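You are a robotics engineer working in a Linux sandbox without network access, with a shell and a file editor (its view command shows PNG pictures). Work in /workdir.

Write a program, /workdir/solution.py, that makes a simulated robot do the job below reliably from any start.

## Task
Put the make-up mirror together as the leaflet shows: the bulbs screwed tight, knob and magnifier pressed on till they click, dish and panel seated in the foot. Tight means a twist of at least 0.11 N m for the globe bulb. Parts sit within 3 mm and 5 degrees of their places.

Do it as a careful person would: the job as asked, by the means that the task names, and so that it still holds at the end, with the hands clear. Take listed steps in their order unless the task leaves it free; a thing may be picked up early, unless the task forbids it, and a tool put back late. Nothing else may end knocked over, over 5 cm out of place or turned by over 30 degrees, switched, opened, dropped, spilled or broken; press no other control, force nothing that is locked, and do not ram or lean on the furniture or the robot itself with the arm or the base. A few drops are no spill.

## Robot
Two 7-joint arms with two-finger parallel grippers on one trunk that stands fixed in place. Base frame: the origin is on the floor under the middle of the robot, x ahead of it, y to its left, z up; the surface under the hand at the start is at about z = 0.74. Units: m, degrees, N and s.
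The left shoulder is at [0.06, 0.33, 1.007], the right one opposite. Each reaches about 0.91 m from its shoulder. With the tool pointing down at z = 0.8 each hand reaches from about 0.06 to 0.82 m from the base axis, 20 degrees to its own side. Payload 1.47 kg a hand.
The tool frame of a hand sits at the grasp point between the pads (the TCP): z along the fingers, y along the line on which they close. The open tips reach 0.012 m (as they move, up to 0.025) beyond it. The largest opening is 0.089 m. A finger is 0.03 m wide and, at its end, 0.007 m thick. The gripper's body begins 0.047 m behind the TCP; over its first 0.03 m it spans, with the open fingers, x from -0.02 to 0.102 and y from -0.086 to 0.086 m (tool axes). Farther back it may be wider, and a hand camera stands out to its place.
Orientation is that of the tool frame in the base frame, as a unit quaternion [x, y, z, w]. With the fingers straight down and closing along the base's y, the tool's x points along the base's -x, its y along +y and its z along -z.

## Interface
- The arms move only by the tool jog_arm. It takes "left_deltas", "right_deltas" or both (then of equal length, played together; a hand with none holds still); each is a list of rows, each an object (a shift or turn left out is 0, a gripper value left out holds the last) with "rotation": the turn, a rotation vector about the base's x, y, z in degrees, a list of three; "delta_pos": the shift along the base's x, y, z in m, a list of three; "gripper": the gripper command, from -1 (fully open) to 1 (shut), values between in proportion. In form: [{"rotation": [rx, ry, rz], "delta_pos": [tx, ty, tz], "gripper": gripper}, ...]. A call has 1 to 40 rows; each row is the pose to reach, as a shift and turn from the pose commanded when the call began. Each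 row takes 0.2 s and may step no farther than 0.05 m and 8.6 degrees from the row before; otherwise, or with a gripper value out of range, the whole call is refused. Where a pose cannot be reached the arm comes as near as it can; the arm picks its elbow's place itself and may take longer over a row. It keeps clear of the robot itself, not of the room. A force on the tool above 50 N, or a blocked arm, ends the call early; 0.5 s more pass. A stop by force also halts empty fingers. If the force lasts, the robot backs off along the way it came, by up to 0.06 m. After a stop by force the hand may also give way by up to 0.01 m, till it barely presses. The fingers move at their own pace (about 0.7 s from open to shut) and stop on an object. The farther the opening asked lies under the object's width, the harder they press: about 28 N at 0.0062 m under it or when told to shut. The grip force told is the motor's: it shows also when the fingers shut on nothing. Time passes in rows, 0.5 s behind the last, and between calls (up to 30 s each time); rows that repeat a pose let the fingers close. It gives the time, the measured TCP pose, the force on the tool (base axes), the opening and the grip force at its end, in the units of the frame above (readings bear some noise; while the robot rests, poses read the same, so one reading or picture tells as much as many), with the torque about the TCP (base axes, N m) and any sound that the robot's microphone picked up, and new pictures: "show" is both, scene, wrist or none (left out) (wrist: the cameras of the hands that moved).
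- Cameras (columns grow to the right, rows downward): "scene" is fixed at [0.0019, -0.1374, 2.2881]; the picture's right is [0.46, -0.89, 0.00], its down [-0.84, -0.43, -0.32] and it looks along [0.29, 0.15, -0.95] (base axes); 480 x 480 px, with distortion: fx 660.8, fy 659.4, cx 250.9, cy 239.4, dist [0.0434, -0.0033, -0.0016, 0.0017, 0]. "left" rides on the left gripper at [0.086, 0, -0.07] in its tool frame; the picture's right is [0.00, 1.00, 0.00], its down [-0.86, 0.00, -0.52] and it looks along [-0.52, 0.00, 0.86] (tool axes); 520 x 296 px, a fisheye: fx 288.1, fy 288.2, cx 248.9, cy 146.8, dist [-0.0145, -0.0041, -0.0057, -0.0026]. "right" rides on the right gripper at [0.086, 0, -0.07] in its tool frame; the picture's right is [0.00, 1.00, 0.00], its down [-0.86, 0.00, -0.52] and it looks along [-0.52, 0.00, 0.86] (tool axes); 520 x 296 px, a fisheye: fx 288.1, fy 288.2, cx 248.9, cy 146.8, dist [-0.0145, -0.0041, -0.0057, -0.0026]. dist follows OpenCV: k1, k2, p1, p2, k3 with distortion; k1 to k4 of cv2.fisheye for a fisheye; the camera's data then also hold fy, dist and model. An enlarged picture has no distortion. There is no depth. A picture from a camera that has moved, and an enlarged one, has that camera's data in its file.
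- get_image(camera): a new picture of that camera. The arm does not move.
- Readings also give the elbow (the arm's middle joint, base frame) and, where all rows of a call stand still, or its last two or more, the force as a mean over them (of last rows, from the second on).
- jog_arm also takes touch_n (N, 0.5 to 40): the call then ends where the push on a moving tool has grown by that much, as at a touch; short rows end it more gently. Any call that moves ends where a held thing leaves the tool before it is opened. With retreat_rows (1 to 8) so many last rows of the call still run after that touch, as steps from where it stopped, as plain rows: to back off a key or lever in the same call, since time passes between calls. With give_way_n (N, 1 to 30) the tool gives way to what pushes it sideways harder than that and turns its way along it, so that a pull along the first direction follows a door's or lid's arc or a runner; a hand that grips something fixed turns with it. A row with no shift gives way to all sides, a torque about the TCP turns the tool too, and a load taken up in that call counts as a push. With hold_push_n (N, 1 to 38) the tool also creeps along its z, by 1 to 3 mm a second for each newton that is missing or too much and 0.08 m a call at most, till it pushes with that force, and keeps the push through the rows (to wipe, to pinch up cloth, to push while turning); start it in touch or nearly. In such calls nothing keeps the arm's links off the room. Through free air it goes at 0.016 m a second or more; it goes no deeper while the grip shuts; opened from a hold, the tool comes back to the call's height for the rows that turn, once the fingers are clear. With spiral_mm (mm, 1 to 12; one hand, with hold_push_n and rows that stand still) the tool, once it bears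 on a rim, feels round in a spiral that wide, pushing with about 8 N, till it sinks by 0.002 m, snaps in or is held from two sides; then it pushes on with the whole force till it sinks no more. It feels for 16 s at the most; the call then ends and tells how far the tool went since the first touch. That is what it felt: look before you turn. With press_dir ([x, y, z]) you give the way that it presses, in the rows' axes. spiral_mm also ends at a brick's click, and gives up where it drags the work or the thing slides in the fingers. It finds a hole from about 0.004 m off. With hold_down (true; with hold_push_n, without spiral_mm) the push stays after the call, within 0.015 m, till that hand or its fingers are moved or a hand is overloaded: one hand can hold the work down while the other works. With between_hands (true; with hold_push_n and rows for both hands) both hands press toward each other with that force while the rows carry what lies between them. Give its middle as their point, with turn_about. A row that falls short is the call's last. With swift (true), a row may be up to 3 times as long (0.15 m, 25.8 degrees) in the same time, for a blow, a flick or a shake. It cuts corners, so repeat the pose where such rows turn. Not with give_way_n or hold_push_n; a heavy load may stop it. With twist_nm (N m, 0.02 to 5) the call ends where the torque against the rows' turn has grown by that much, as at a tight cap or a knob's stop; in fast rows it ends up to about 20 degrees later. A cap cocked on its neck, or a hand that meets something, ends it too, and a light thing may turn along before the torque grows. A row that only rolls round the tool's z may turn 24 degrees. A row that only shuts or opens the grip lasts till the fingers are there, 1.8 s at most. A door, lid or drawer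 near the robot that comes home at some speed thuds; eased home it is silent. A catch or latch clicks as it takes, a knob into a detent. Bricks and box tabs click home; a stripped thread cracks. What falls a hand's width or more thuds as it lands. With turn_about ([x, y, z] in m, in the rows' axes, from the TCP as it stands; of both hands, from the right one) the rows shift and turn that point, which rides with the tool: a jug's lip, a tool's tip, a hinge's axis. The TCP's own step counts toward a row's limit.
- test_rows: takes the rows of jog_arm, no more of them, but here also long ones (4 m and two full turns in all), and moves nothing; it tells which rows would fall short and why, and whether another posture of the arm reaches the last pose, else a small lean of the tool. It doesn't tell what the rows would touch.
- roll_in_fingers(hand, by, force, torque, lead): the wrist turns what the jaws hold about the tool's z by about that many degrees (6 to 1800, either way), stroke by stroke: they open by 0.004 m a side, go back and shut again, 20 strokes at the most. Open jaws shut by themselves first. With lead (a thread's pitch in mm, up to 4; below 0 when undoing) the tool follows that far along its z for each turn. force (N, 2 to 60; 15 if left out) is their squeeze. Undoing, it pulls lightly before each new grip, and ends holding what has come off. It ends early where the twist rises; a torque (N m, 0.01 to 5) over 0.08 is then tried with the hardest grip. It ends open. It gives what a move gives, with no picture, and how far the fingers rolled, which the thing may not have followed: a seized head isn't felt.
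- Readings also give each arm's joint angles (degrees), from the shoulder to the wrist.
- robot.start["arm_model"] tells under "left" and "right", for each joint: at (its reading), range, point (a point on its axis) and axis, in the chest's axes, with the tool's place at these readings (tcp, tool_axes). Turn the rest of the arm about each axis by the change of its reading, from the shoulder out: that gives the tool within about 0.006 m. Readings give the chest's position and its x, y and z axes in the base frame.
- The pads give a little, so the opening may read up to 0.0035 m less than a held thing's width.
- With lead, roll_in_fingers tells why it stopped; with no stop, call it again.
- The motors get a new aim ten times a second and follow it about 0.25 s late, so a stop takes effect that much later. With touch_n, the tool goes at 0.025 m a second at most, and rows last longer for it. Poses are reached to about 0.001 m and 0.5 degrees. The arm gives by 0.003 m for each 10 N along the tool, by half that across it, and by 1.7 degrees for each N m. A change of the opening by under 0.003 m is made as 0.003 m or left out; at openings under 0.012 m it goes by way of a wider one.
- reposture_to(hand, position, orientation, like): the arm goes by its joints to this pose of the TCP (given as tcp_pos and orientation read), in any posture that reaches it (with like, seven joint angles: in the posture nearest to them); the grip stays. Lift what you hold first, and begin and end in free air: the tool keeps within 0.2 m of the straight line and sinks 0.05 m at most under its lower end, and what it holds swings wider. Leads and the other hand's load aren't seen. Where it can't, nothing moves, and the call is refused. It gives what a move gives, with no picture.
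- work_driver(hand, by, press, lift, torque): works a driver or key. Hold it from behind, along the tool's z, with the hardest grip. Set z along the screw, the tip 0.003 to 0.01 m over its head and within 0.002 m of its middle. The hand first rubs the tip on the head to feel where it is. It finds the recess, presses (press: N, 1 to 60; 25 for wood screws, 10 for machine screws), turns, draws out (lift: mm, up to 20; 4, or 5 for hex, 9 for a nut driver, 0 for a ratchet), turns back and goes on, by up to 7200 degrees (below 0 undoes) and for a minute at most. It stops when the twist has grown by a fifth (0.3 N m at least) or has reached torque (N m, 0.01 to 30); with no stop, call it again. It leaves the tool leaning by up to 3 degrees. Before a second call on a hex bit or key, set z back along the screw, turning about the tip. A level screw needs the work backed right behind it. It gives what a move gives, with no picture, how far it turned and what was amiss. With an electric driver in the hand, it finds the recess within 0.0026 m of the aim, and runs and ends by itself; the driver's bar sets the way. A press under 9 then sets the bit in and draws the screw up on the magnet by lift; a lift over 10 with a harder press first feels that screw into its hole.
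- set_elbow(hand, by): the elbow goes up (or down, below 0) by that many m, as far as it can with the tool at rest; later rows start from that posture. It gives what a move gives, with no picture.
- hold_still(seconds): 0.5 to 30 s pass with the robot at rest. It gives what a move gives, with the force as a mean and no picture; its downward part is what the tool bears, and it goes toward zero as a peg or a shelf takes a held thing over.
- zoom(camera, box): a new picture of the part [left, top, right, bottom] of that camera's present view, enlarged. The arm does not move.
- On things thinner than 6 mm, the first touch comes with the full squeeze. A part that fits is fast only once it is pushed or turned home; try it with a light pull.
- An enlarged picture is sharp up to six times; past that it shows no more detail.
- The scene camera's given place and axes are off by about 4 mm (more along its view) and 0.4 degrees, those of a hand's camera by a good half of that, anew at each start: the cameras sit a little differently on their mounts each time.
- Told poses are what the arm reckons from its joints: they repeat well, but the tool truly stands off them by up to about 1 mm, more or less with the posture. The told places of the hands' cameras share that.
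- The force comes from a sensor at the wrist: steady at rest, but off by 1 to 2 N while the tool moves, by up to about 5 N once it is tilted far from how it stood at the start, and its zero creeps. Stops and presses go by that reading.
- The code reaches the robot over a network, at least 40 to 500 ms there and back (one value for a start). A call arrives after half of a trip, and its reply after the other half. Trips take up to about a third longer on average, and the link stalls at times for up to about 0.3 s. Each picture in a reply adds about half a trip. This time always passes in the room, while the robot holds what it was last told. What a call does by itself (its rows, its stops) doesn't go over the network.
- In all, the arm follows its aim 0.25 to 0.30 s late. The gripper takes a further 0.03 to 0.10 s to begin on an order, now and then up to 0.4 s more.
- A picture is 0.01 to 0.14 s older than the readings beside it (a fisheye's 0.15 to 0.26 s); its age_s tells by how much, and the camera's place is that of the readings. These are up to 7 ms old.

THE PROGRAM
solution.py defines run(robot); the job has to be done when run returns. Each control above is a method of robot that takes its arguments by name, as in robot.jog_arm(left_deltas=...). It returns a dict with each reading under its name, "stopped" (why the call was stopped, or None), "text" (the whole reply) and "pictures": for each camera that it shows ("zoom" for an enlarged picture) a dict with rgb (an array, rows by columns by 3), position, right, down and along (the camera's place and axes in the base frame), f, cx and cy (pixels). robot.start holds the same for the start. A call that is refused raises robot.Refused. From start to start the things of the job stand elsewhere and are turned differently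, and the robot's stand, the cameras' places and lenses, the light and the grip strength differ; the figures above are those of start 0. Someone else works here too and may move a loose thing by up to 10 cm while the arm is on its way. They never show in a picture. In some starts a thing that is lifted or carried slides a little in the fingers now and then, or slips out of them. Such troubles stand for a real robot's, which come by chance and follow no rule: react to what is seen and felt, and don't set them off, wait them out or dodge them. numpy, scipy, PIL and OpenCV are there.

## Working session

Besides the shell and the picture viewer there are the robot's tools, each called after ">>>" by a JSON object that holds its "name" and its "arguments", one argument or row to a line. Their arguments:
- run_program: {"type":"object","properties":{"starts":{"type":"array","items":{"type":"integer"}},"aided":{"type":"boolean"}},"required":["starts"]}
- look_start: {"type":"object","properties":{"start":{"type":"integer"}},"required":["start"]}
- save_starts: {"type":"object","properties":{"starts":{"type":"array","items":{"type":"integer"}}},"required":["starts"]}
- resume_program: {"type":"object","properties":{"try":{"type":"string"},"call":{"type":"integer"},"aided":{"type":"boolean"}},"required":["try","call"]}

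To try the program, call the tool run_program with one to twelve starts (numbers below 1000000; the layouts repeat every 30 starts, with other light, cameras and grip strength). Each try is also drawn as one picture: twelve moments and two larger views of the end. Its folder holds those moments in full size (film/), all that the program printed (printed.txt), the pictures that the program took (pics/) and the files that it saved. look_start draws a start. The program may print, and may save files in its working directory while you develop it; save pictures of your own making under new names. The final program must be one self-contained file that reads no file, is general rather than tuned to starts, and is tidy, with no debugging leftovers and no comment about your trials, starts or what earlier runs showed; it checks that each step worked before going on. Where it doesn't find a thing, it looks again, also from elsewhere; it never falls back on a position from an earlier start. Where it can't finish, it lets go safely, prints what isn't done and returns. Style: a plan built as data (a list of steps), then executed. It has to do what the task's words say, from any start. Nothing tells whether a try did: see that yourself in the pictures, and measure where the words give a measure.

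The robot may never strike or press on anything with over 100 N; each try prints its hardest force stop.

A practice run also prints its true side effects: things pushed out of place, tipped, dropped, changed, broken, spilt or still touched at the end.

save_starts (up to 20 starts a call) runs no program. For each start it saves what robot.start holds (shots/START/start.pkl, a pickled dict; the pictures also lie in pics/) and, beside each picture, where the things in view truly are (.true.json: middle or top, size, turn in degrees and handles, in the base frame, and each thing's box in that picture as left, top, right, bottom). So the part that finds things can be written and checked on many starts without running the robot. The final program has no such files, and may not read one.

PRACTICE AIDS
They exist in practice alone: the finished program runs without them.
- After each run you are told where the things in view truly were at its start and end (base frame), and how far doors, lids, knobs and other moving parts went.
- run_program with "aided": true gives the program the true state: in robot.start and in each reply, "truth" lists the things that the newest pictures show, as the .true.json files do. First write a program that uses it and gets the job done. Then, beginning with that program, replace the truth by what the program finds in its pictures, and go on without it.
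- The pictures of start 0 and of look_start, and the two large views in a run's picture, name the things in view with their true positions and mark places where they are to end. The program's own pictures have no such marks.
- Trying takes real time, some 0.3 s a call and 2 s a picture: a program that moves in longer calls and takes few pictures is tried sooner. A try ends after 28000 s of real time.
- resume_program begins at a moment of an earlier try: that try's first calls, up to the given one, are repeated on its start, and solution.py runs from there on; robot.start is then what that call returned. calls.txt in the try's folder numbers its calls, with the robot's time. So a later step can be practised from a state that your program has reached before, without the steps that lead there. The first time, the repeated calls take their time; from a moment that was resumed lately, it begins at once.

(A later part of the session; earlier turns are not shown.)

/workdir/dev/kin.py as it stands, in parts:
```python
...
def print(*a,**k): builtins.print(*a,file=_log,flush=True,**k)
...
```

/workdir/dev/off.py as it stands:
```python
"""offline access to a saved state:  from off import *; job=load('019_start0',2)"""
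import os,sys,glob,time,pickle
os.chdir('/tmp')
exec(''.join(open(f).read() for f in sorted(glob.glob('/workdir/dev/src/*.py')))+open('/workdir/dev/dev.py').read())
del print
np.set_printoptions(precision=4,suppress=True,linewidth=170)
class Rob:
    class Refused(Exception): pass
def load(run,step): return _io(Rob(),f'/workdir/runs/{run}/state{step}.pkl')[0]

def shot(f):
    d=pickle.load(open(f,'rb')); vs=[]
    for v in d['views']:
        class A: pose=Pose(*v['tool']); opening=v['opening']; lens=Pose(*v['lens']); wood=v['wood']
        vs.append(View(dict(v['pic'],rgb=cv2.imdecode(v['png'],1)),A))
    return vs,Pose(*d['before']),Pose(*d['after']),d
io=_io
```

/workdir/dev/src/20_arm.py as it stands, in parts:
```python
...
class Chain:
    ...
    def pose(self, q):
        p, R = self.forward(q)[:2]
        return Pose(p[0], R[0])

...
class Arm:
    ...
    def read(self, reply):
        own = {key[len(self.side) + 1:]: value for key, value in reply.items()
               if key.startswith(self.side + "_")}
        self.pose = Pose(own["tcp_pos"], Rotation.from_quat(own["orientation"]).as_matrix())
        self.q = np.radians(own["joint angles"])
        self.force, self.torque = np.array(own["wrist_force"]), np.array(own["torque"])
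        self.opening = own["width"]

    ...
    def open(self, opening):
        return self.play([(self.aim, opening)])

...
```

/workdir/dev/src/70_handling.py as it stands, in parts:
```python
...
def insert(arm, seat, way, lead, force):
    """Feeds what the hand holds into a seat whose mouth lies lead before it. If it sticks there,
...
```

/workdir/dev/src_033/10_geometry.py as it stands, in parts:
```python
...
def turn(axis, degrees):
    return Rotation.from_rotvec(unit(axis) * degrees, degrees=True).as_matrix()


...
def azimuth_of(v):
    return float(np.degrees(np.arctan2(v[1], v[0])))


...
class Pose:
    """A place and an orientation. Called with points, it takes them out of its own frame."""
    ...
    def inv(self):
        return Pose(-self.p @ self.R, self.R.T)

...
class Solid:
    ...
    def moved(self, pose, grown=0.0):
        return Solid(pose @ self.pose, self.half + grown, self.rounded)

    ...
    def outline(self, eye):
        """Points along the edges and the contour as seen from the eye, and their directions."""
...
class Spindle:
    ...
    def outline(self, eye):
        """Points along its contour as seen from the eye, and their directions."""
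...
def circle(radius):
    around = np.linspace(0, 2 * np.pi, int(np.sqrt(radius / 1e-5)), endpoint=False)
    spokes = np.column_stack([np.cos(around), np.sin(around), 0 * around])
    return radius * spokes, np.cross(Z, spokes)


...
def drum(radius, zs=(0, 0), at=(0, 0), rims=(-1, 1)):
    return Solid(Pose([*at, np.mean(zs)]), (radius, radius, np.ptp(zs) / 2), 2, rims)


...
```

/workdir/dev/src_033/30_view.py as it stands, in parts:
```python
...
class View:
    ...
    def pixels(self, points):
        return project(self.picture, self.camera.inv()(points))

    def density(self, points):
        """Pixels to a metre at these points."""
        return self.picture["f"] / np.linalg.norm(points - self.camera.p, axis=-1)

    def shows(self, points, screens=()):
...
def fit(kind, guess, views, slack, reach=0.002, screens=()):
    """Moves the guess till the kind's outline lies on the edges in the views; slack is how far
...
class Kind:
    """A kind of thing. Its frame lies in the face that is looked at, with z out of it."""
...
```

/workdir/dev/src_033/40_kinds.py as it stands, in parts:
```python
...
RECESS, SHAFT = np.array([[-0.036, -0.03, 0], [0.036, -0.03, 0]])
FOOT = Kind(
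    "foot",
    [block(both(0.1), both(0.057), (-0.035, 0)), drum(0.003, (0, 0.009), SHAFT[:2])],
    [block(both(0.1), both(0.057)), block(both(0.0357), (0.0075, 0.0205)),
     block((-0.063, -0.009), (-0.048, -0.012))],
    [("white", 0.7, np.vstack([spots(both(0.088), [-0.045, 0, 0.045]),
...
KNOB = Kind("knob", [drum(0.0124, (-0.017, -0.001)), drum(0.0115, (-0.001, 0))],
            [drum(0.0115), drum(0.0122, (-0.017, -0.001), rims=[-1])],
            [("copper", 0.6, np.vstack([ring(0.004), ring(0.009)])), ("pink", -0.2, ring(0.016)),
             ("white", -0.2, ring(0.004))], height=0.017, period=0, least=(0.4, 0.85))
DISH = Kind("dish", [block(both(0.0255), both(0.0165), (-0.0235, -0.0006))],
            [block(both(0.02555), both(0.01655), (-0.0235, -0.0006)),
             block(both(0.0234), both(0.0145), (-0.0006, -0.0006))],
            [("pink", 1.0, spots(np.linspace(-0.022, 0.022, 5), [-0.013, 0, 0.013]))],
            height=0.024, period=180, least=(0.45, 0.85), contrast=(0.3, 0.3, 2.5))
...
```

```bash
cd /workdir/dev; cat > /tmp/k1.py <<'EOF'
import sys; sys.path.insert(0,'/workdir/dev')
from off import *
import re
np.set_printoptions(precision=1,suppress=True,linewidth=200,floatmode='fixed',sign=' ')
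TIP=Kind('tip',[drum(0.003,(-0.009,-0.002))],[drum(0.0021),drum(0.003,(-0.009,-0.002),rims=[-1])],[])
R=[]
for log in sorted(glob.glob('/workdir/runs/0[234]*/log.txt')):
    L=open(log).read().split('\n'); d=os.path.dirname(log); foot=kn=None; touch=None
    for l in L:
        m=re.match(r'  look  #(\d+) foot',l)
        if m: foot=int(m[1])
        m=re.match(r'  measure  #(\d+) knob',l)
        if m: kn=int(m[1])
        m=re.match(r'  insert knob lead \S+ short (\S+) lateral \[(\S+) (\S+) \S+\] calls (\d+)',l)
        if m and foot and kn==foot+1:
            try:
                vs,_,F0,_=shot(f'{d}/p{foot:04d}_look_foot.pkl'); vk,_,K,_=shot(f'{d}/p{kn:04d}_measure_knob.pkl')
            except Exception as e: continue
            scr=[s.moved(K,0.002) for s in KNOB.body]
            F1=fit(FOOT,F0,vs,[0.003,0.003,0.003,0,0,1],0.001,scr).pose
            F2=fit(FOOT,F0,vs,[0.003,0.003,0.003,0.5,0.5,1],0.001,scr).pose
            S=fit(TIP,Pose(F0(SHAFT+0.009*Z)),vk,[0.003,0.003,0,0,0,0],0.0015,scr)
            az=azimuth_of(vs[0].camera.p-F0(SHAFT)); C=turn(Z,az); s0=F0(SHAFT); c=lambda v:(1000*C.T@v)
            lat=np.array([float(m[2]),float(m[3]),0])/1000
            print(d[-11:],f'az {az:4.0f} short {m[1]:>4} calls {m[4]} felt',c(lat)[:2],'freez',c(F1(SHAFT)-s0),'tilt',c(F2(SHAFT)-s0),'tip',c(S.pose.p-s0)[:2],f'{S.match:.2f}','lens',1000*(vs[0].told.inv()@vs[0].camera).p)
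EOF
python3 /tmp/k1.py
```

```text
028_start10 az   -6 short  1.3 calls 3 felt [ 0.5  0.2] freez [ 0.1 -0.1  0.5] tilt [ 0.1  0.0  0.7] tip [-0.1  0.1] 0.60 lens [ 2.2  0.4 -2.4]
028_start11 az -171 short  1.3 calls 5 felt [ 1.4  0.9] freez [ 0.5  0.5  1.0] tilt [ 0.4  0.5  0.9] tip [ 0.6  0.8] 0.54 lens [ 4.1 -1.0  2.3]
028_start12 az    3 short  2.1 calls 7 felt [ 0.6 -1.0] freez [ 0.5 -0.7  1.7] tilt [ 0.5 -0.7  1.6] tip [-0.4 -0.7] 0.55 lens [ 2.0  1.8  0.8]
/028_start2 az   13 short  1.9 calls 3 felt [ 1.0 -0.1] freez [ 0.1 -0.4  1.2] tilt [ 0.1 -0.4  1.2] tip [-0.4 -0.4] 0.74 lens [ 0.3 -0.3  1.0]
/028_start3 az   10 short  2.0 calls 3 felt [ 0.4 -0.4] freez [ 0.4 -0.6  1.6] tilt [ 0.4 -0.5  1.7] tip [-0.4 -0.5] 0.57 lens [ 0.3  2.0 -3.6]
/028_start8 az   -6 short  0.9 calls 3 felt [ 0.3 -0.3] freez [-0.0  0.0 -0.0] tilt [-0.0  0.1  0.2] tip [ 0.0  0.1] 0.53 lens [ 1.3 -0.0  4.5]
/028_start9 az  -36 short  2.1 calls 2 felt [ 0.5  0.4] freez [ 0.2 -0.2  1.3] tilt [ 0.1 -0.2  1.1] tip [-0.3 -0.0] 0.80 lens [ 2.8  1.0  2.9]
029_start10 az -180 short  1.2 calls 5 felt [ 2.6  0.4] freez [ 0.2  0.2  0.4] tilt [ 0.2  0.1  0.6] tip [ 0.7 -0.0] 0.45 lens [ 2.3  0.6 -2.2]
029_start13 az -153 short  2.1 calls 4 felt [ 1.3  0.3] freez [ 0.4 -0.3  1.4] tilt [ 0.4 -0.3  1.4] tip [-0.1 -0.2] 0.62 lens [ 2.1  0.5 -0.7]
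029_start14 az -149 short  1.7 calls 4 felt [ 2.4 -0.4] freez [ 0.5 -0.1  1.2] tilt [ 0.4 -0.1  1.2] tip [ 0.3 -0.0] 0.69 lens [-0.9 -1.9 -0.8]
029_start15 az   95 short  1.8 calls 5 felt [ 0.7  0.5] freez [ 0.1  0.2  1.1] tilt [ 0.1  0.3  1.0] tip [-0.7  0.3] 0.46 lens [ 1.8 -0.7  6.8]
029_start16 az -148 short  5.3 calls 7 felt [ 1.7 -2.0] freez [ 0.4 -0.2  1.2] tilt [ 0.4 -0.1  1.1] tip [ 0.5 -0.1] 0.71 lens [-0.3  3.6 -1.1]
029_start16 az -178 short  1.9 calls 4 felt [ 2.6  1.6] freez [ 0.7  0.9  1.5] tilt [ 0.7  0.9  1.4] tip [ 0.3  1.2] 0.60 lens [-0.3  3.6 -1.1]
029_start17 az -150 short  1.2 calls 5 felt [ 2.8 -0.6] freez [ 0.3  0.0  0.9] tilt [ 0.3 -0.0  0.8] tip [ 0.5  0.1] 0.62 lens [ 0.6  1.9 -1.9]
029_start18 az -150 short  2.2 calls 5 felt [ 1.8 -0.7] freez [ 0.5 -0.4  1.9] tilt [ 0.5 -0.3  1.6] tip [ 0.2 -0.0] 0.68 lens [ 0.6  1.9  0.3]
029_start19 az  180 short  0.8 calls 4 felt [ 1.4 -0.6] freez [ 0.0 -0.0  0.0] tilt [ 0.1 -0.3  0.2] tip [-0.0  0.0] 0.48 lens [ 0.8 -0.8 -1.1]
/029_start3 az -150 short  1.7 calls 4 felt [ 1.8  0.3] freez [ 0.5 -0.0  1.1] tilt [ 0.5 -0.0  1.2] tip [ 0.4  0.2] 0.68 lens [ 0.4  2.0 -3.3]
/029_start5 az   15 short  1.4 calls 3 felt [ 0.5  0.4] freez [ 0.0 -0.3  0.6] tilt [ 0.1 -0.1  0.9] tip [-0.0 -0.0] 0.57 lens [ 2.1  2.9 -0.7]
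/029_start7 az -150 short  1.1 calls 5 felt [ 2.3 -0.5] freez [ 0.4  0.1  1.0] tilt [ 0.4  0.0  0.9] tip [ 0.3  0.0] 0.84 lens [ 1.5  0.7 -0.2]
/030_start0 az -166 short  0.8 calls 3 felt [-0.1 -0.8] freez [-0.6 -0.4 -1.0] tilt [-0.5 -0.4 -0.8] tip [ 0.5 -0.2] 0.42 lens [ 1.7 -0.6 -1.4]
/030_start1 az  110 short  2.4 calls 4 felt [ 0.7  0.2] freez [ 0.1  0.1  0.4] tilt [ 0.1  0.2  0.2] tip [-0.4  0.4] 0.82 lens [ 0.9 -1.3 -0.6]
030_start11 az  174 short  1.4 calls 5 felt [ 2.3  0.5] freez [-0.0 -0.0 -0.0] tilt [-0.0 -0.1 -0.1] tip [ 1.1  0.5] 0.49 lens [ 4.0 -0.9  2.3]
030_start14 az -150 short  0.7 calls 5 felt [ 2.0 -0.1] freez [-0.1  0.0 -0.3] tilt [-0.1 -0.1 -0.2] tip [ 0.8  0.0] 0.70 lens [-1.0 -1.9 -0.5]
030_start16 az -165 short  1.9 calls 6 felt [ 0.9  0.6] freez [ 0.1  0.1  0.3] tilt [ 0.1  0.1  0.2] tip [ 0.0  0.2] 0.61 lens [-0.2  3.5 -1.1]
030_start18 az -149 short  2.0 calls 5 felt [ 2.0 -0.0] freez [ 0.1  0.0  0.3] tilt [ 0.1 -0.0  0.3] tip [ 0.6  0.2] 0.65 lens [ 0.9  1.8  0.6]
/030_start2 az -165 short  2.1 calls 5 felt [ 3.3  0.4] freez [ 0.5  0.4  1.0] tilt [ 0.5  0.4  0.8] tip [-0.0  0.7] 0.58 lens [ 0.2 -0.3  0.8]
/030_start4 az -170 short  1.1 calls 5 felt [ 1.0  0.2] freez [-0.2 -0.2 -0.4] tilt [-0.2 -0.3 -0.3] tip [-0.1 -0.2] 0.29 lens [-0.6 -0.0  4.9]
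/030_start5 az   30 short  1.1 calls 5 felt [ 0.1  0.3] freez [-0.0  0.0 -0.5] tilt [ 0.1  0.3 -0.1] tip [ 0.8  0.8] 0.57 lens [ 1.9  2.8 -0.7]
/030_start6 az -151 short  2.5 calls 6 felt [ 1.3 -0.0] freez [ 0.5 -0.1  1.2] tilt [ 0.4  0.0  0.9] tip [ 0.6  0.1] 0.65 lens [ 2.7 -1.0 -3.2]
/030_start7 az -151 short  2.1 calls 4 felt [ 1.3  0.2] freez [ 0.1  0.0  0.1] tilt [ 0.0  0.0  0.0] tip [ 0.4  0.0] 0.84 lens [ 1.6  0.8 -0.4]
/030_start9 az -165 short  2.4 calls 6 felt [ 1.0  0.2] freez [ 0.3  0.2  0.5] tilt [ 0.3  0.2  0.5] tip [ 0.0  0.4] 0.67 lens [ 2.4  1.1  2.6]
031_start10 az  179 short  6.5 calls 7 felt [-0.7 -0.5] freez [ 0.0  0.0  0.0] tilt [-0.0 -0.0 -0.0] tip [ 0.7 -0.3] 0.55 lens [ 1.8  0.6 -2.5]
031_start10 az  119 short  1.9 calls 5 felt [ 1.8  0.6] freez [ 0.0  0.2  0.3] tilt [ 0.1  0.1 -0.3] tip [ 0.6  0.3] 0.61 lens [ 1.8  0.6 -2.5]
031_start12 az -161 short  1.1 calls 5 felt [ 1.7 -0.2] freez [-0.1 -0.0 -0.1] tilt [-0.1 -0.2 -0.1] tip [ 0.6  0.1] 0.76 lens [ 1.6  1.5  1.0]
031_start13 az -168 short  2.0 calls 5 felt [ 1.5  0.6] freez [ 0.1  0.0  0.2] tilt [ 0.1 -0.1  0.3] tip [ 0.1  0.1] 0.56 lens [ 2.4  0.1 -0.6]
031_start14 az -149 short  1.9 calls 5 felt [ 1.5  0.3] freez [ 0.1  0.0  0.3] tilt [ 0.1  0.0  0.2] tip [ 0.8  0.1] 0.68 lens [-1.0 -2.1 -0.8]
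031_start15 az  126 short  1.6 calls 7 felt [ 0.5  0.2] freez [-0.0 -0.0 -0.0] tilt [ 0.1  0.0 -0.2] tip [ 0.7  0.4] 0.68 lens [ 1.4 -0.8  6.9]
031_start17 az -150 short  1.6 calls 5 felt [ 1.1  0.2] freez [-0.0 -0.0 -0.1] tilt [-0.1 -0.0 -0.2] tip [ 0.9 -0.1] 0.57 lens [ 0.6  1.4 -1.8]
031_start19 az -167 short  1.1 calls 5 felt [ 0.6  0.5] freez [-0.5 -0.2 -0.9] tilt [-0.4 -0.4 -0.6] tip [-0.1 -0.3] 0.40 lens [ 1.2 -0.7 -1.2]
/031_start3 az   30 short  2.3 calls 7 felt [ 0.4 -0.1] freez [-0.0 -0.1  0.6] tilt [ 0.0 -0.1  0.6] tip [-0.2 -0.1] 0.63 lens [ 0.6  2.0 -3.4]
/031_start5 az -166 short  1.4 calls 7 felt [ 0.9  0.4] freez [-0.1 -0.0 -0.1] tilt [-0.1 -0.1 -0.1] tip [ 0.4 -0.3] 0.48 lens [ 1.8  2.8 -0.7]
/031_start8 az -166 short  0.6 calls 3 felt [ 0.3 -0.2] freez [-0.6 -0.4 -1.1] tilt [-0.6 -0.5 -0.9] tip [ 0.4 -0.4] 0.65 lens [ 1.2 -0.4  4.4]
035_start23 az -169 short  2.1 calls 5 felt [ 1.9 -0.9] freez [-0.2 -0.1 -0.3] tilt [-0.2 -0.3 -0.2] tip [ 1.0 -0.1] 0.62 lens [-1.2  2.6 -0.5]
035_start25 az -151 short  1.8 calls 4 felt [ 0.9  0.2] freez [-0.0  0.0 -0.0] tilt [ 0.0 -0.1  0.2] tip [ 0.2 -0.0] 0.81 lens [ 1.7 -0.9 -3.5]
035_start28 az -150 short  1.8 calls 5 felt [ 0.9 -0.3] freez [ 0.1  0.0  0.2] tilt [ 0.1 -0.0  0.2] tip [ 0.9  0.1] 0.62 lens [-0.1 -1.1 -0.8]
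040_start30 az -166 short  0.6 calls 4 felt [ 0.4  0.3] freez [-0.6 -0.3 -0.8] tilt [-0.6 -0.3 -0.9] tip [ 0.9 -0.6] 0.40 lens [ 0.4 -1.3  0.8]
040_start31 az   82 short  1.3 calls 3 felt [ 0.2  0.5] freez [-0.0 -0.1 -0.5] tilt [-0.0  0.0 -0.5] tip [ 0.3 -0.0] 0.49 lens [-0.9  1.5 -1.1]
040_start32 az -165 short  6.4 calls 7 felt [-1.0  0.3] freez [-0.2 -0.1 -0.4] tilt [-0.2 -0.2 -0.4] tip [ 0.6 -0.3] 0.70 lens [-1.0  0.5  1.4]
040_start32 az   75 short  1.0 calls 3 felt [ 0.1  0.2] freez [-0.0 -0.1 -0.4] tilt [-0.0 -0.0 -0.6] tip [-0.0  0.0] 0.65 lens [-1.0  0.5  1.4]
040_start33 az -149 short  4.8 calls 9 felt [ 1.1  5.4] freez [-0.2  0.0 -0.5] tilt [-0.2 -0.1 -0.5] tip [ 0.9 -0.0] 0.76 lens [-1.1  1.2 -2.6]
040_start34 az -165 short  2.1 calls 5 felt [ 1.5  0.5] freez [ 0.2  0.1  0.4] tilt [ 0.2  0.1  0.3] tip [ 0.7  0.0] 0.63 lens [ 0.3 -1.4 -2.4]
040_start35 az -165 short  0.8 calls 5 felt [ 0.9  0.5] freez [-0.3 -0.2 -0.6] tilt [-0.3 -0.1 -0.6] tip [ 0.5 -0.1] 0.55 lens [-0.6  1.8  4.0]
040_start36 az -149 short -0.1 calls 9 felt [ 0.8 -0.4] freez [ 0.0 -0.0  0.0] tilt [ 0.0 -0.1  0.1] tip [ 0.8  0.0] 0.54 lens [-0.5 -0.2  3.5]
040_start37 az -151 short  1.2 calls 5 felt [ 0.7 -0.0] freez [-0.1 -0.0 -0.3] tilt [-0.1 -0.1 -0.1] tip [ 0.5 -0.0] 0.77 lens [ 2.4  0.2  0.0]
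040_start38 az -156 short -0.3 calls 5 felt [-0.2 -0.5] freez [-1.1 -1.0 -1.8] tilt [-1.1 -1.0 -1.8] tip [ 1.2 -0.8] 0.69 lens [-0.5 -1.1  4.6]
040_start39 az -165 short  0.5 calls 3 felt [ 0.3 -0.2] freez [-0.7 -0.4 -1.2] tilt [-0.6 -0.5 -0.9] tip [ 1.0 -0.3] 0.58 lens [-1.2  0.4 -0.1]
040_start40 az -164 short  2.0 calls 5 felt [ 1.7  0.0] freez [ 0.3  0.3  0.6] tilt [ 0.3  0.2  0.6] tip [ 0.0  0.3] 0.43 lens [ 0.9  1.6 -5.7]
040_start41 az  175 short  1.5 calls 5 felt [ 0.9  0.6] freez [-0.1 -0.1 -0.3] tilt [-0.1 -0.2 -0.3] tip [ 1.1  0.1] 0.54 lens [ 1.8  1.1 -3.6]
```

```bash
cd /workdir/dev; cat > /tmp/k2.py <<'EOF'
import sys; sys.path.insert(0,'/workdir/dev')
from off import *
import re
np.set_printoptions(precision=2,suppress=True,linewidth=200,floatmode='fixed',sign=' ')
R=[]
for log in sorted(glob.glob('/workdir/runs/0[34]*/log.txt')):
    L=open(log).read().split('\n'); d=os.path.dirname(log); foot=kn=None; touch=None
    for l in L:
        m=re.match(r'  look  #(\d+) foot',l)
        if m: foot=int(m[1])
        m=re.match(r'  confirm  #(\d+) (knob|dish)',l)
        if m and foot and int(m[1])==foot+1:
            kind=KNOB if m[2]=='knob' else DISH; seat=SHAFT if m[2]=='knob' else RECESS
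            try: vs,_,F0,_=shot(f'{d}/p{foot:04d}_look_foot.pkl'); vk,_,K,_=shot(f'{d}/p{foot+1:04d}_confirm_{m[2]}.pkl')
            except Exception as e: continue
            scr=[s.moved(K,0.002) for s in kind.body]
            F1=fit(FOOT,F0,vs,[0.003,0.003,0.003,0,0,1],0.001,scr).pose
            k=fit(kind,K,vk,[0.003,0.003,0.003,1,1,2*(kind is DISH)],0.001)
            az=azimuth_of(vs[0].camera.p-F0(seat)); C=turn(Z,az); c=lambda v:(1000*C.T@v)
            R.append((m[2],az,*c(k.pose.p-F0(seat)),*c(k.pose.p-F1(seat)),*(1000*F0.R.T@(k.pose.p-F1(seat)))[:2]))
            print(d[-11:],m[2],f'az {az:4.0f} vs fixed',c(k.pose.p-F0(seat)),'vs free',c(k.pose.p-F1(seat)),'foot frame',(1000*F0.R.T@(k.pose.p-F1(seat)))[:2],f'{k.match:.2f}')
EOF
python3 /tmp/k2.py | sort -k2,2 -k4,4n
```

```text
/031_start3 dish az -179 vs fixed [-0.33 -0.25 18.56] vs free [-0.64 -0.16 18.06] foot frame [-0.17  0.64] 0.59
/030_start9 dish az  -91 vs fixed [ 1.40 -0.02 18.35] vs free [  1.30   0.05  18.10] foot frame [ 1.30  0.04] 0.68
031_start10 dish az  -91 vs fixed [  0.25   0.22  17.92] vs free [  0.27   0.16  18.16] foot frame [ 0.27  0.16] 0.66
035_start25 dish az  -91 vs fixed [  0.23   0.39  17.63] vs free [  0.08   0.49  17.27] foot frame [ 0.09  0.49] 0.73
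/030_start2 dish az  -90 vs fixed [  0.03   0.09  17.51] vs free [-0.26  0.24 16.93] foot frame [-0.26  0.24] 0.70
/030_start5 dish az  -90 vs fixed [  0.44   0.57  17.23] vs free [  0.69   0.35  17.70] foot frame [ 0.69  0.35] 0.71
/031_start5 dish az  -89 vs fixed [  0.88   0.03  17.38] vs free [ 1.22 -0.26 18.01] foot frame [ 1.23 -0.24] 0.71
030_start16 dish az  -89 vs fixed [-0.37  0.02 16.89] vs free [-0.39  0.03 16.83] foot frame [-0.39  0.02] 0.71
035_start28 dish az  -89 vs fixed [  1.11   0.05  18.74] vs free [  1.07   0.07  18.62] foot frame [ 1.07  0.09] 0.61
040_start32 dish az  -89 vs fixed [-0.25  0.18 17.02] vs free [-0.04  0.01 17.55] foot frame [-0.04  0.01] 0.68
040_start35 dish az  -89 vs fixed [  0.46   0.65  17.60] vs free [  1.14   0.17  18.76] foot frame [ 1.14  0.19] 0.60
040_start40 dish az  -89 vs fixed [ 0.18 -0.40 17.74] vs free [-0.19 -0.14 16.96] foot frame [-0.19 -0.15] 0.64
040_start36 dish az  -88 vs fixed [  0.60   0.43  17.32] vs free [  0.68   0.37  17.51] foot frame [ 0.67  0.39] 0.66
/030_start1 dish az  -69 vs fixed [-0.49 -0.37 16.80] vs free [-0.52 -0.35 16.71] foot frame [-0.52 -0.35] 0.69
040_start31 dish az  -68 vs fixed [  0.63   0.05  18.10] vs free [ 0.83 -0.10 18.54] foot frame [ 0.83 -0.07] 0.61
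031_start14 dish az   86 vs fixed [  0.38   0.05  18.08] vs free [  0.48   0.05  18.11] foot frame [-0.48 -0.02] 0.73
/030_start6 dish az   88 vs fixed [ 0.59 -0.06 18.23] vs free [ 0.42 -0.29 17.15] foot frame [-0.41  0.31] 0.70
/030_start7 dish az   89 vs fixed [  0.23   0.58  17.64] vs free [  0.20   0.44  17.04] foot frame [-0.21 -0.43] 0.72
030_start18 dish az   89 vs fixed [  0.55   0.02  17.62] vs free [ 0.60 -0.00 17.51] foot frame [-0.60  0.02] 0.72
031_start13 dish az   89 vs fixed [  0.29   0.13  18.63] vs free [  0.28   0.01  18.10] foot frame [-0.28 -0.00] 0.70
031_start19 dish az   89 vs fixed [-0.64 -0.40 17.71] vs free [-0.33 -0.24 18.57] foot frame [ 0.33  0.23] 0.68
040_start34 dish az   89 vs fixed [  0.47   0.37  18.74] vs free [  0.48   0.29  18.38] foot frame [-0.49 -0.28] 0.69
/030_start0 dish az   90 vs fixed [-0.62 -0.11 18.18] vs free [-0.44 -0.06 18.47] foot frame [ 0.44  0.07] 0.68
/031_start8 dish az   90 vs fixed [-0.80  0.13 17.72] vs free [-0.48  0.29 18.54] foot frame [ 0.48 -0.29] 0.70
030_start14 dish az   90 vs fixed [-0.30  0.30 18.46] vs free [-0.11  0.37 18.75] foot frame [ 0.11 -0.37] 0.63
031_start17 dish az   90 vs fixed [ 0.30 -0.21 18.17] vs free [ 0.36 -0.25 18.06] foot frame [-0.35  0.25] 0.73
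040_start30 dish az   90 vs fixed [-0.60 -0.25 17.54] vs free [-0.30 -0.08 18.45] foot frame [ 0.30  0.08] 0.68
040_start37 dish az   91 vs fixed [  0.37   0.53  18.62] vs free [  0.38   0.44  18.24] foot frame [-0.37 -0.45] 0.72
040_start39 dish az   91 vs fixed [-0.49  0.14 17.95] vs free [-0.19  0.30 18.87] foot frame [ 0.19 -0.30] 0.65
030_start11 dish az   98 vs fixed [  0.28   0.53  18.72] vs free [  0.34   0.51  18.62] foot frame [-0.36 -0.49] 0.60
040_start41 dish az   99 vs fixed [-0.34  0.43 18.40] vs free [-0.07  0.49 18.80] foot frame [ 0.06 -0.49] 0.66
040_start38 dish az  101 vs fixed [-0.89  0.00 16.99] vs free [-0.48  0.58 18.77] foot frame [ 0.48 -0.58] 0.68
/030_start4 dish az  102 vs fixed [-0.06 -0.13 16.43] vs free [-0.10 -0.10 16.33] foot frame [ 0.09  0.10] 0.74
035_start23 dish az  102 vs fixed [-0.36 -0.13 18.43] vs free [-0.26 -0.13 18.48] foot frame [ 0.26  0.14] 0.72
031_start12 dish az  107 vs fixed [-0.30  0.38 18.68] vs free [-0.29  0.28 18.21] foot frame [ 0.27 -0.30] 0.65
031_start15 dish az  111 vs fixed [-0.03 -0.09 18.41] vs free [ 0.04 -0.12 18.32] foot frame [-0.04  0.12] 0.64
/030_start4 knob az -169 vs fixed [  0.68   0.05  19.62] vs free [  0.97   0.21  20.16] foot frame [ 0.22 -0.97] 0.80
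035_start23 knob az -168 vs fixed [ 1.22 -0.36 19.86] vs free [ 1.34 -0.31 20.05] foot frame [-0.29 -1.34] 0.91
031_start13 knob az -167 vs fixed [  1.21   0.39  20.57] vs free [  1.04   0.34  20.27] foot frame [ 0.56 -0.94] 0.81
031_start19 knob az -167 vs fixed [  0.32   0.29  19.07] vs free [  0.93   0.33  20.15] foot frame [ 0.53 -0.83] 0.81
/030_start0 knob az -166 vs fixed [ 0.47 -0.12 19.39] vs free [ 0.91 -0.07 20.12] foot frame [ 0.16 -0.90] 0.80
/030_start2 knob az -166 vs fixed [  1.55   0.07  20.42] vs free [ 1.23 -0.05 19.79] foot frame [ 0.26 -1.20] 0.83
/030_start9 knob az -166 vs fixed [  1.09   0.07  20.38] vs free [ 0.87 -0.03 19.99] foot frame [ 0.19 -0.85] 0.89
/031_start5 knob az -166 vs fixed [  0.94   0.32  19.65] vs free [  1.10   0.36  19.92] foot frame [ 0.62 -0.98] 0.81
/031_start8 knob az -166 vs fixed [  0.24   0.23  18.95] vs free [  0.90   0.37  20.07] foot frame [ 0.57 -0.78] 0.84
040_start30 knob az -166 vs fixed [  0.35   0.34  19.08] vs free [  0.93   0.52  19.99] foot frame [ 0.74 -0.77] 0.79
040_start34 knob az -165 vs fixed [  0.88   0.15  20.07] vs free [  0.82   0.13  19.97] foot frame [ 0.34 -0.76] 0.88
040_start39 knob az -165 vs fixed [  0.30   0.20  18.98] vs free [  0.93   0.30  20.13] foot frame [ 0.54 -0.81] 0.93
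030_start16 knob az -164 vs fixed [  1.33   0.52  20.36] vs free [  1.13   0.46  19.99] foot frame [ 0.74 -0.97] 0.82
040_start35 knob az -164 vs fixed [  0.51   0.51  19.35] vs free [  0.88   0.64  19.98] foot frame [ 0.85 -0.68] 0.78
040_start40 knob az -164 vs fixed [  1.18   0.15  20.60] vs free [ 0.85 -0.05 20.07] foot frame [ 0.19 -0.83] 0.78
031_start12 knob az -161 vs fixed [ 1.26 -0.15 19.94] vs free [ 1.18 -0.21 19.78] foot frame [-0.23 -1.18] 0.93
040_start38 knob az -155 vs fixed [-0.24  0.15 18.04] vs free [  0.76   0.39  19.84] foot frame [ 0.57 -0.64] 0.87
/030_start6 knob az -151 vs fixed [  1.11   0.26  20.61] vs free [  0.51   0.38  19.48] foot frame [ 0.58 -0.26] 0.92
/030_start7 knob az -151 vs fixed [  0.43   0.21  19.39] vs free [  0.55   0.20  19.60] foot frame [ 0.44 -0.38] 0.94
040_start37 knob az -151 vs fixed [ 0.15 -0.04 19.29] vs free [ 0.51 -0.10 20.04] foot frame [ 0.16 -0.49] 0.93
030_start14 knob az -150 vs fixed [ 0.79 -0.24 19.32] vs free [ 0.93 -0.27 19.58] foot frame [ 0.23 -0.94] 0.91
030_start18 knob az -150 vs fixed [ 1.04 -0.22 19.70] vs free [ 0.91 -0.22 19.42] foot frame [ 0.25 -0.90] 0.91
031_start17 knob az -150 vs fixed [  0.55   0.34  19.38] vs free [  0.74   0.29  19.75] foot frame [ 0.62 -0.49] 0.89
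035_start25 knob az -150 vs fixed [  0.53   0.22  19.77] vs free [  0.62   0.21  19.92] foot frame [ 0.49 -0.43] 0.93
031_start14 knob az -149 vs fixed [ 0.77 -0.02 19.50] vs free [ 0.79 -0.02 19.54] foot frame [ 0.38 -0.69] 0.92
035_start28 knob az -149 vs fixed [ 0.76 -0.29 19.83] vs free [ 0.86 -0.30 20.00] foot frame [ 0.19 -0.89] 0.92
040_start36 knob az -149 vs fixed [ 1.03 -0.15 19.91] vs free [ 1.02 -0.15 19.89] foot frame [ 0.40 -0.95] 0.87
/030_start5 knob az   30 vs fixed [  0.47   0.34  19.91] vs free [  0.47   0.26  20.36] foot frame [-0.46  0.28] 0.79
/031_start3 knob az   30 vs fixed [  0.66   0.22  20.72] vs free [  0.68   0.37  20.20] foot frame [-0.66  0.41] 0.87
040_start32 knob az   76 vs fixed [  1.55   0.81  20.89] vs free [  1.56   0.82  20.91] foot frame [-1.70 -0.42] 0.79
040_start31 knob az   82 vs fixed [  1.86   0.60  20.72] vs free [  1.90   0.62  21.13] foot frame [-1.97  0.34] 0.82
/030_start1 knob az  111 vs fixed [  0.79   0.52  20.63] vs free [  0.69   0.40  20.22] foot frame [-0.68 -0.41] 0.87
031_start10 knob az  119 vs fixed [  0.93   0.38  19.72] vs free [  0.91   0.20  19.37] foot frame [-0.69 -0.62] 0.91
031_start15 knob az  126 vs fixed [  0.18   0.47  19.37] vs free [  0.18   0.46  19.36] foot frame [-0.05 -0.49] 0.91
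030_start11 knob az  174 vs fixed [  1.01   0.30  19.65] vs free [  0.96   0.26  19.56] foot frame [-0.03 -0.99] 0.88
040_start41 knob az  175 vs fixed [  0.36   0.22  19.41] vs free [  0.52   0.35  19.70] foot frame [ 0.20 -0.60] 0.88
```

```bash
cd /workdir/dev; cat > /tmp/k3.py <<'EOF'
import sys; sys.path.insert(0,'/workdir/dev')
from off import *
import re
np.set_printoptions(precision=2,suppress=True,linewidth=200,floatmode='fixed',sign=' ')
D=[]
for log in sorted(glob.glob('/workdir/runs/0[34]*/log.txt')):
    L=open(log).read().split('\n'); d=os.path.dirname(log); foot=kn=None
    for l in L:
        m=re.match(r'  look  #(\d+) foot',l)
        if m: foot=int(m[1])
        m=re.match(r'  confirm  #(\d+) (knob)',l)
        if m and foot and int(m[1])==foot+1:
            try: vs,_,F0,_=shot(f'{d}/p{foot:04d}_look_foot.pkl'); vk,_,K,_=shot(f'{d}/p{foot+1:04d}_confirm_{m[2]}.pkl')
            except Exception as e: continue
            F1=fit(FOOT,F0,vs,[0.003,0.003,0.003,0,0,1],0.001,[s.moved(K,0.002) for s in KNOB.body]).pose
            D.append((d[-11:],vk[0],F1))
ims=[]
for name,v,F in D[::4][:9]:
    k=fit(KNOB,Pose(F(SHAFT+0.02*Z)),[v],[0.003,0.003,0.003,1,1,0],0.001)
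    im=(255*(v.rgb[...,::-1]/255)**.7).astype(np.uint8).copy()
    c=v.pixels(k.pose(-0.008*Z)); r=v.density(k.pose.p)*0.021; s=520/(2*r)
    im=cv2.warpAffine(im,np.array([[s,0,260-s*c[0]],[0,s,260-s*c[1]]]),(520,520),flags=cv2.INTER_CUBIC)
    for pose,col in ((k.pose,(0,255,0)),(Pose(F(SHAFT+0.0186*Z)),(255,0,0))):
        P,T=KNOB.outline(v,pose); P=pose(P); P=P[v.shows(P,[b.moved(pose) for b in KNOB.body])]
        for p in (v.pixels(P)-c)*s+260: cv2.circle(im,(int(p[0]*16),int(p[1]*16)),20,col,-1,cv2.LINE_AA,4)
    ims.append(im)
cv2.imwrite('/workdir/dev/m.png',np.vstack([np.hstack(ims[i:i+3]) for i in (0,3,6)]))
EOF
python3 /tmp/k3.py
```

```text
(no output)
```

View /workdir/dev/m.png

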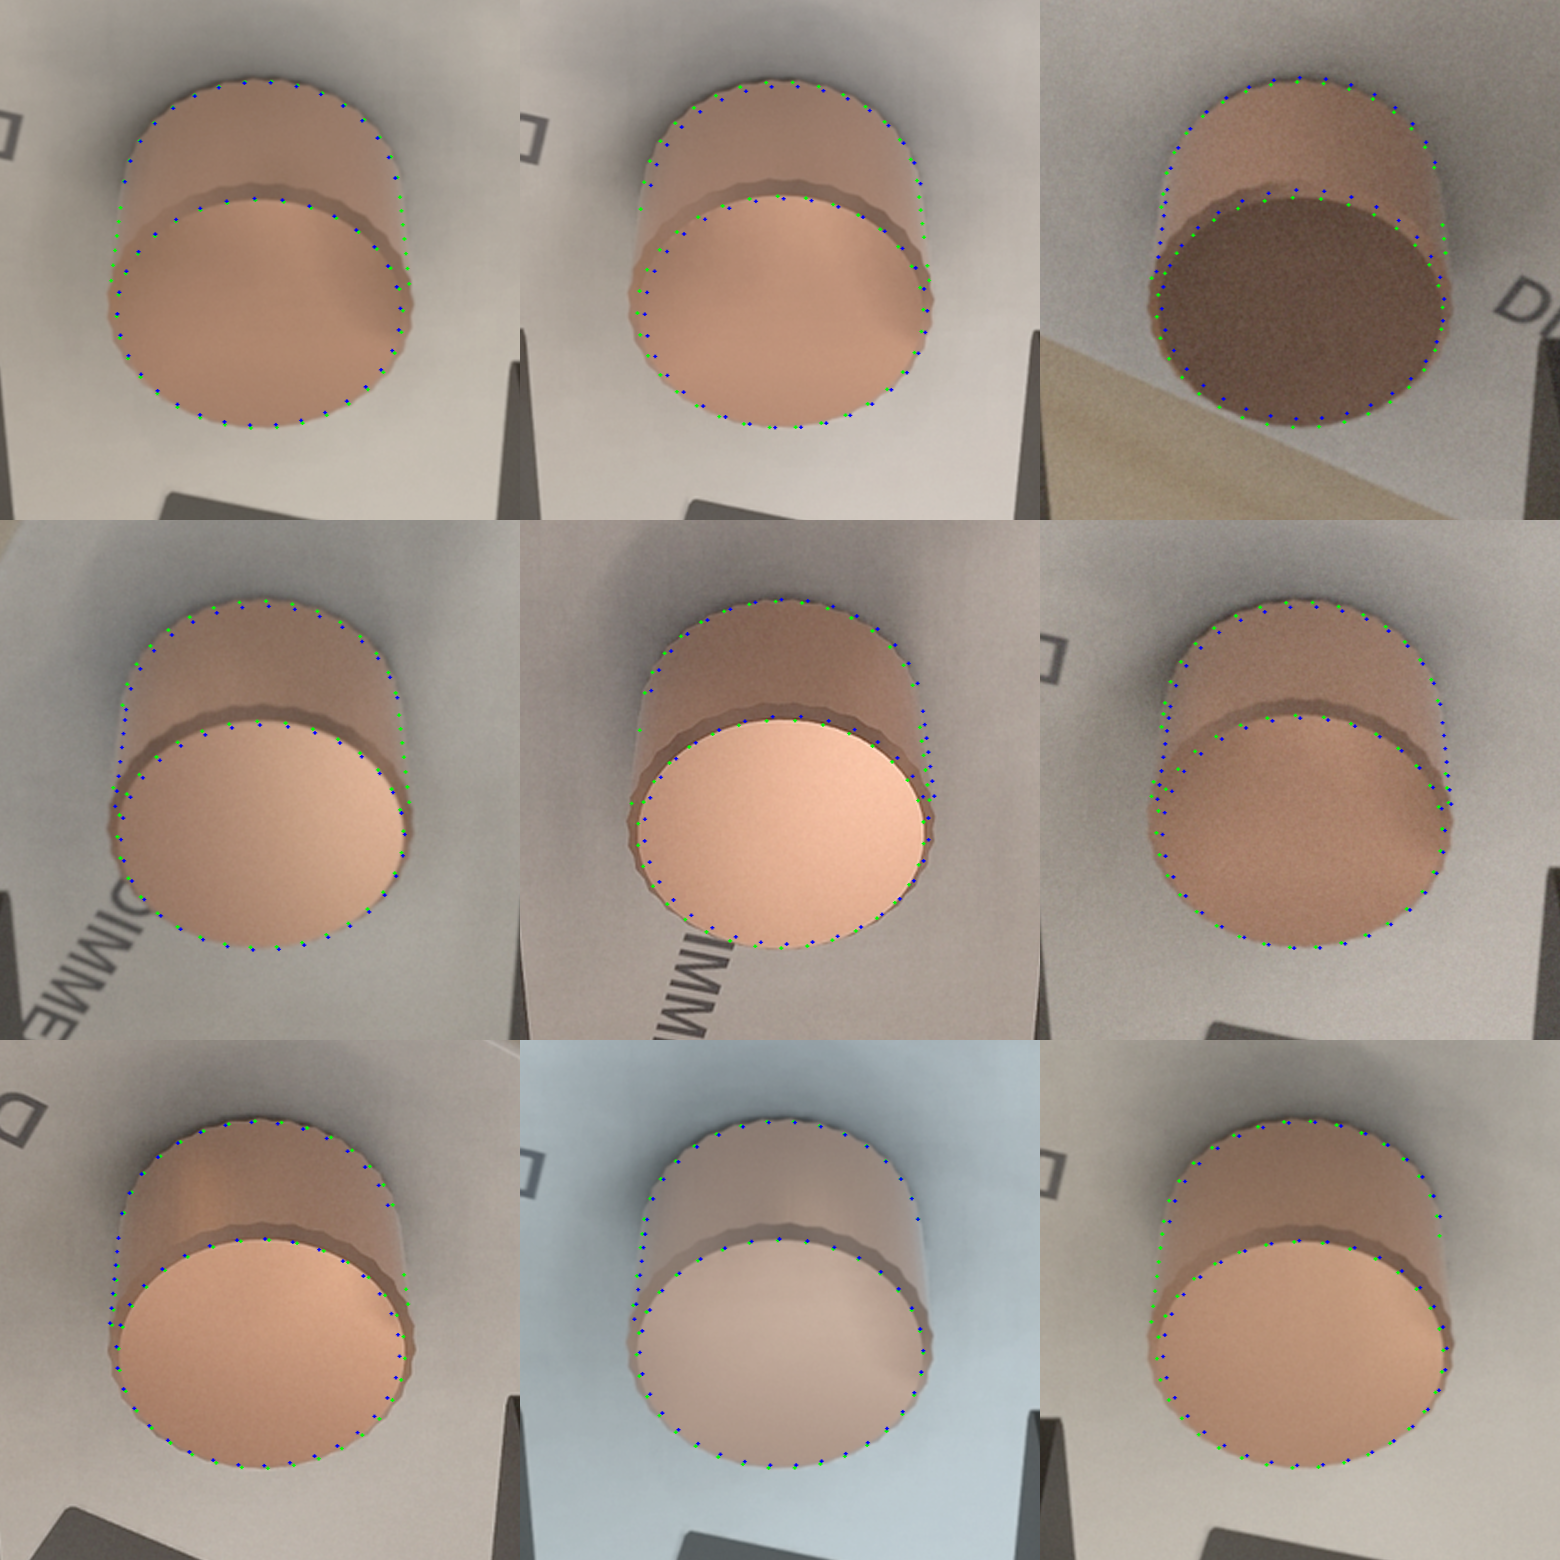

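```bash
cd /workdir; for s in 34 37 38 40; do echo "--- $s"; grep -B11 -m1 "insert dish" runs/040_start$s/log.txt | cut -c1-200 | grep -v "rate\|rep" ; done; echo; grep -h "insert dish" runs/03[01]*/log.txt | cut -c1-100 | sort -k11 | awk '{print $6,$8,$9,$12}' | tr '\n' ';'
```

```text
--- 34
  look  #127 foot [0.5408 0.1394 0.7750] d [-0.7 -1.0 0.0] rot [-0.0 -0.0 0.0] m [0.94 0.94] seen [0.53]
  measure  #128 dish [0.5117 0.1750 0.8274] d [0.2 -0.3 -0.5] rot [1.4 -0.2 1.3] m [0.63 0.64 0.63 0.63 0.38 0.64] seen [0.93]
   .129 227s r jog [0.5108 0.1674 0.8144] w0.0340 F [0.2 0.6 -0.8] Tz0.01 j7 -42 
   .130 229s r jog [0.5111 0.1651 0.8130] w0.0340 F [0.1 0.3 -1.0] Tz-0.00 j7 -42 
   .131 231s r jog [0.5101 0.1656 0.8102] w0.0340 F [0.2 2.0 -0.9] Tz0.04 j7 -42 {'touch_n': 4} STOP
   .132 233s r jog [0.5102 0.1661 0.8034] w0.0340 F [-4.9 -1.0 7.6] Tz0.07 j7 -42 {'hold_push_n': 8}
   .133 234s r jog [0.5100 0.1660 0.8036] w0.0340 F [-0.7 1.5 3.7] Tz0.05 j7 -42 
   .134 235s r jog [0.5100 0.1660 0.8036] w0.0340 F [-0.8 1.2 3.7] Tz0.04 j7 -42 
   .135 236s r jog [0.5100 0.1661 0.8036] w0.0340 F [0.1 0.9 2.3] Tz0.03 j7 -42 
  insert dish lead 0.007 short 0.9 lateral [-1.2 0.5 0.0] calls 7
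--- 37
   .106 193s r jog [0.5619 -0.1559 0.8430] w0.0340 F [0.6 0.4 -0.3] Tz-0.01 j7 58 
  measure  #108 dish [0.5658 -0.1587 0.8319] d [0.2 -0.3 0.2] rot [0.5 0.3 0.7] m [0.71 0.62 0.59 0.63 0.45 0.62] seen [0.89]
  look  #112 foot [0.5460 0.1552 0.7750] d [0.6 -0.5 0.0] rot [0.0 -0.0 -0.1] m [0.95 0.95] seen [0.53]
  measure  #113 dish [0.5152 0.1913 0.8274] d [-0.1 0.0 -0.4] rot [0.9 -0.7 1.3] m [0.69 0.67 0.69 0.67 0.43 0.68] seen [0.89]
   .114 204s r jog [0.5169 0.1870 0.8143] w0.0340 F [0.1 0.4 -0.4] Tz0.01 j7 -42 
   .115 206s r jog [0.5159 0.1866 0.8124] w0.0340 F [-0.1 0.3 0.1] Tz-0.00 j7 -42 
   .116 208s r jog [0.5152 0.1870 0.8100] w0.0340 F [0.0 0.4 0.6] Tz0.01 j7 -42 {'touch_n': 4} STOP
   .117 210s r jog [0.5150 0.1872 0.8098] w0.0340 F [-4.0 -1.9 8.2] Tz0.15 j7 -42 {'hold_push_n': 8}
   .118 216s r jog [0.5148 0.1867 0.8032] w0.0340 F [0.1 0.4 1.3] Tz0.03 j7 -41 {'hold_push_n': 9, 'spiral_mm': 4} the right tool went since the first touch: [-0.0003, -0.0006, -0.0067] stopped in row
  insert dish lead 0.007 short 0.9 lateral [-1.4 0.3 0.0] calls 5
--- 38
   .98 181s r jog [0.3860 -0.1809 0.8439] w0.0340 F [-0.2 0.3 -0.7] Tz-0.00 j7 25 
  measure  #100 dish [0.3852 -0.1809 0.8322] d [-0.7 0.1 0.9] rot [0.2 -0.7 0.1] m [0.68 0.57 0.53 0.63 0.46 0.64] seen [0.84]
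  look  #104 foot [0.5254 0.1548 0.7750] d [0.0 -0.4 0.0] rot [0.0 -0.0 -0.6] m [0.72 0.91] seen [0.54]
  measure  #105 dish [0.4894 0.1856 0.8270] d [0.5 -0.2 -0.1] rot [-0.2 0.0 -0.6] m [0.68 0.69 0.68 0.68 0.38 0.68] seen [0.84]
   .106 191s r jog [0.4896 0.1851 0.8140] w0.0340 F [-0.4 0.1 -0.8] Tz-0.01 j7 -49 
   .107 192s r jog [0.4901 0.1867 0.8142] w0.0340 F [-0.3 0.1 -0.3] Tz-0.00 j7 -49 
   .108 195s r jog [0.4903 0.1855 0.8078] w0.0340 F [-0.3 -0.2 -0.4] Tz-0.01 j7 -49 {'touch_n': 4} STOP
   .109 197s r jog [0.4905 0.1863 0.8017] w0.0340 F [-3.3 -5.7 8.2] Tz-0.10 j7 -49 {'hold_push_n': 8}
   .110 198s r jog [0.4898 0.1855 0.8020] w0.0340 F [0.6 0.4 3.3] Tz-0.03 j7 -49 
  insert dish lead 0.007 short -1.4 lateral [-0.0 -0.1 0.0] calls 5
--- 40
  measure  #105 dish [0.5076 -0.2307 0.8335] d [0.5 0.1 -0.8] rot [-0.1 0.1 -0.1] m [0.61 0.53 0.45 0.61 0.44 0.61] seen [0.84]
  look  #109 foot [0.6052 0.0948 0.7750] d [-1.0 -0.0 -0.0] rot [-0.0 -0.0 -0.2] m [0.94 0.94] seen [0.57]
  measure  #110 dish [0.5763 0.1305 0.8262] d [-0.3 -0.0 0.7] rot [-0.1 -1.0 -0.3] m [0.57 0.61 0.58 0.57 0.44 0.59] seen [0.84]
   .111 176s r jog [0.5756 0.1310 0.8131] w0.0340 F [-0.4 0.0 -1.1] Tz-0.01 j7 132 
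   .112 178s r jog [0.5750 0.1328 0.8152] w0.0340 F [-0.5 -0.2 -0.3] Tz-0.01 j7 132 
   .113 180s r jog [0.5755 0.1324 0.8106] w0.0340 F [-0.1 -0.2 0.2] Tz-0.02 j7 132 {'touch_n': 4} STOP
   .114 182s r jog [0.5760 0.1321 0.8103] w0.0340 F [-2.3 -3.6 7.6] Tz-0.13 j7 132 {'hold_push_n': 8}
   .115 186s r jog [0.5742 0.1317 0.8034] w0.0340 F [-0.7 -0.1 0.4] Tz-0.03 j7 132 {'hold_push_n': 9, 'spiral_mm': 4} the right tool went since the first touch: [-0.0015, -0.0005, -0.0069] stopped in 
   .116 187s r jog [0.5746 0.1317 0.8033] w0.0340 F [-0.7 -0.3 1.7] Tz-0.03 j7 132 
  insert dish lead 0.007 short 0.5 lateral [-0.6 0.3 0.0] calls 6

-0.6 [0.3 0.5 2;-0.6 [0.4 0.9 2;-0.1 [-0.0 -0.1 3;-0.1 [-0.2 -0.2 3;-0.1 [-0.8 0.3 3;-0.2 [0.3 0.1 3;-0.4 [0.2 0.3 3;-0.9 [0.3 -0.4 3;-0.9 [0.7 0.0 3;0.3 [0.5 0.0 3;0.6 [-0.0 -0.4 3;0.7 [0.0 0.1 3;0.7 [0.1 0.0 3;0.8 [0.1 0.2 3;1.2 [-2.1 -2.6 4;0.2 [-0.1 -0.6 5;0.2 [-1.1 0.7 5;-0.2 [-0.2 0.1 6;-0.4 [-0.4 0.9 6;0.2 [-0.2 1.0 6;1.2 [-2.0 -0.5 6;-0.6 [0.2 0.5 8;
```

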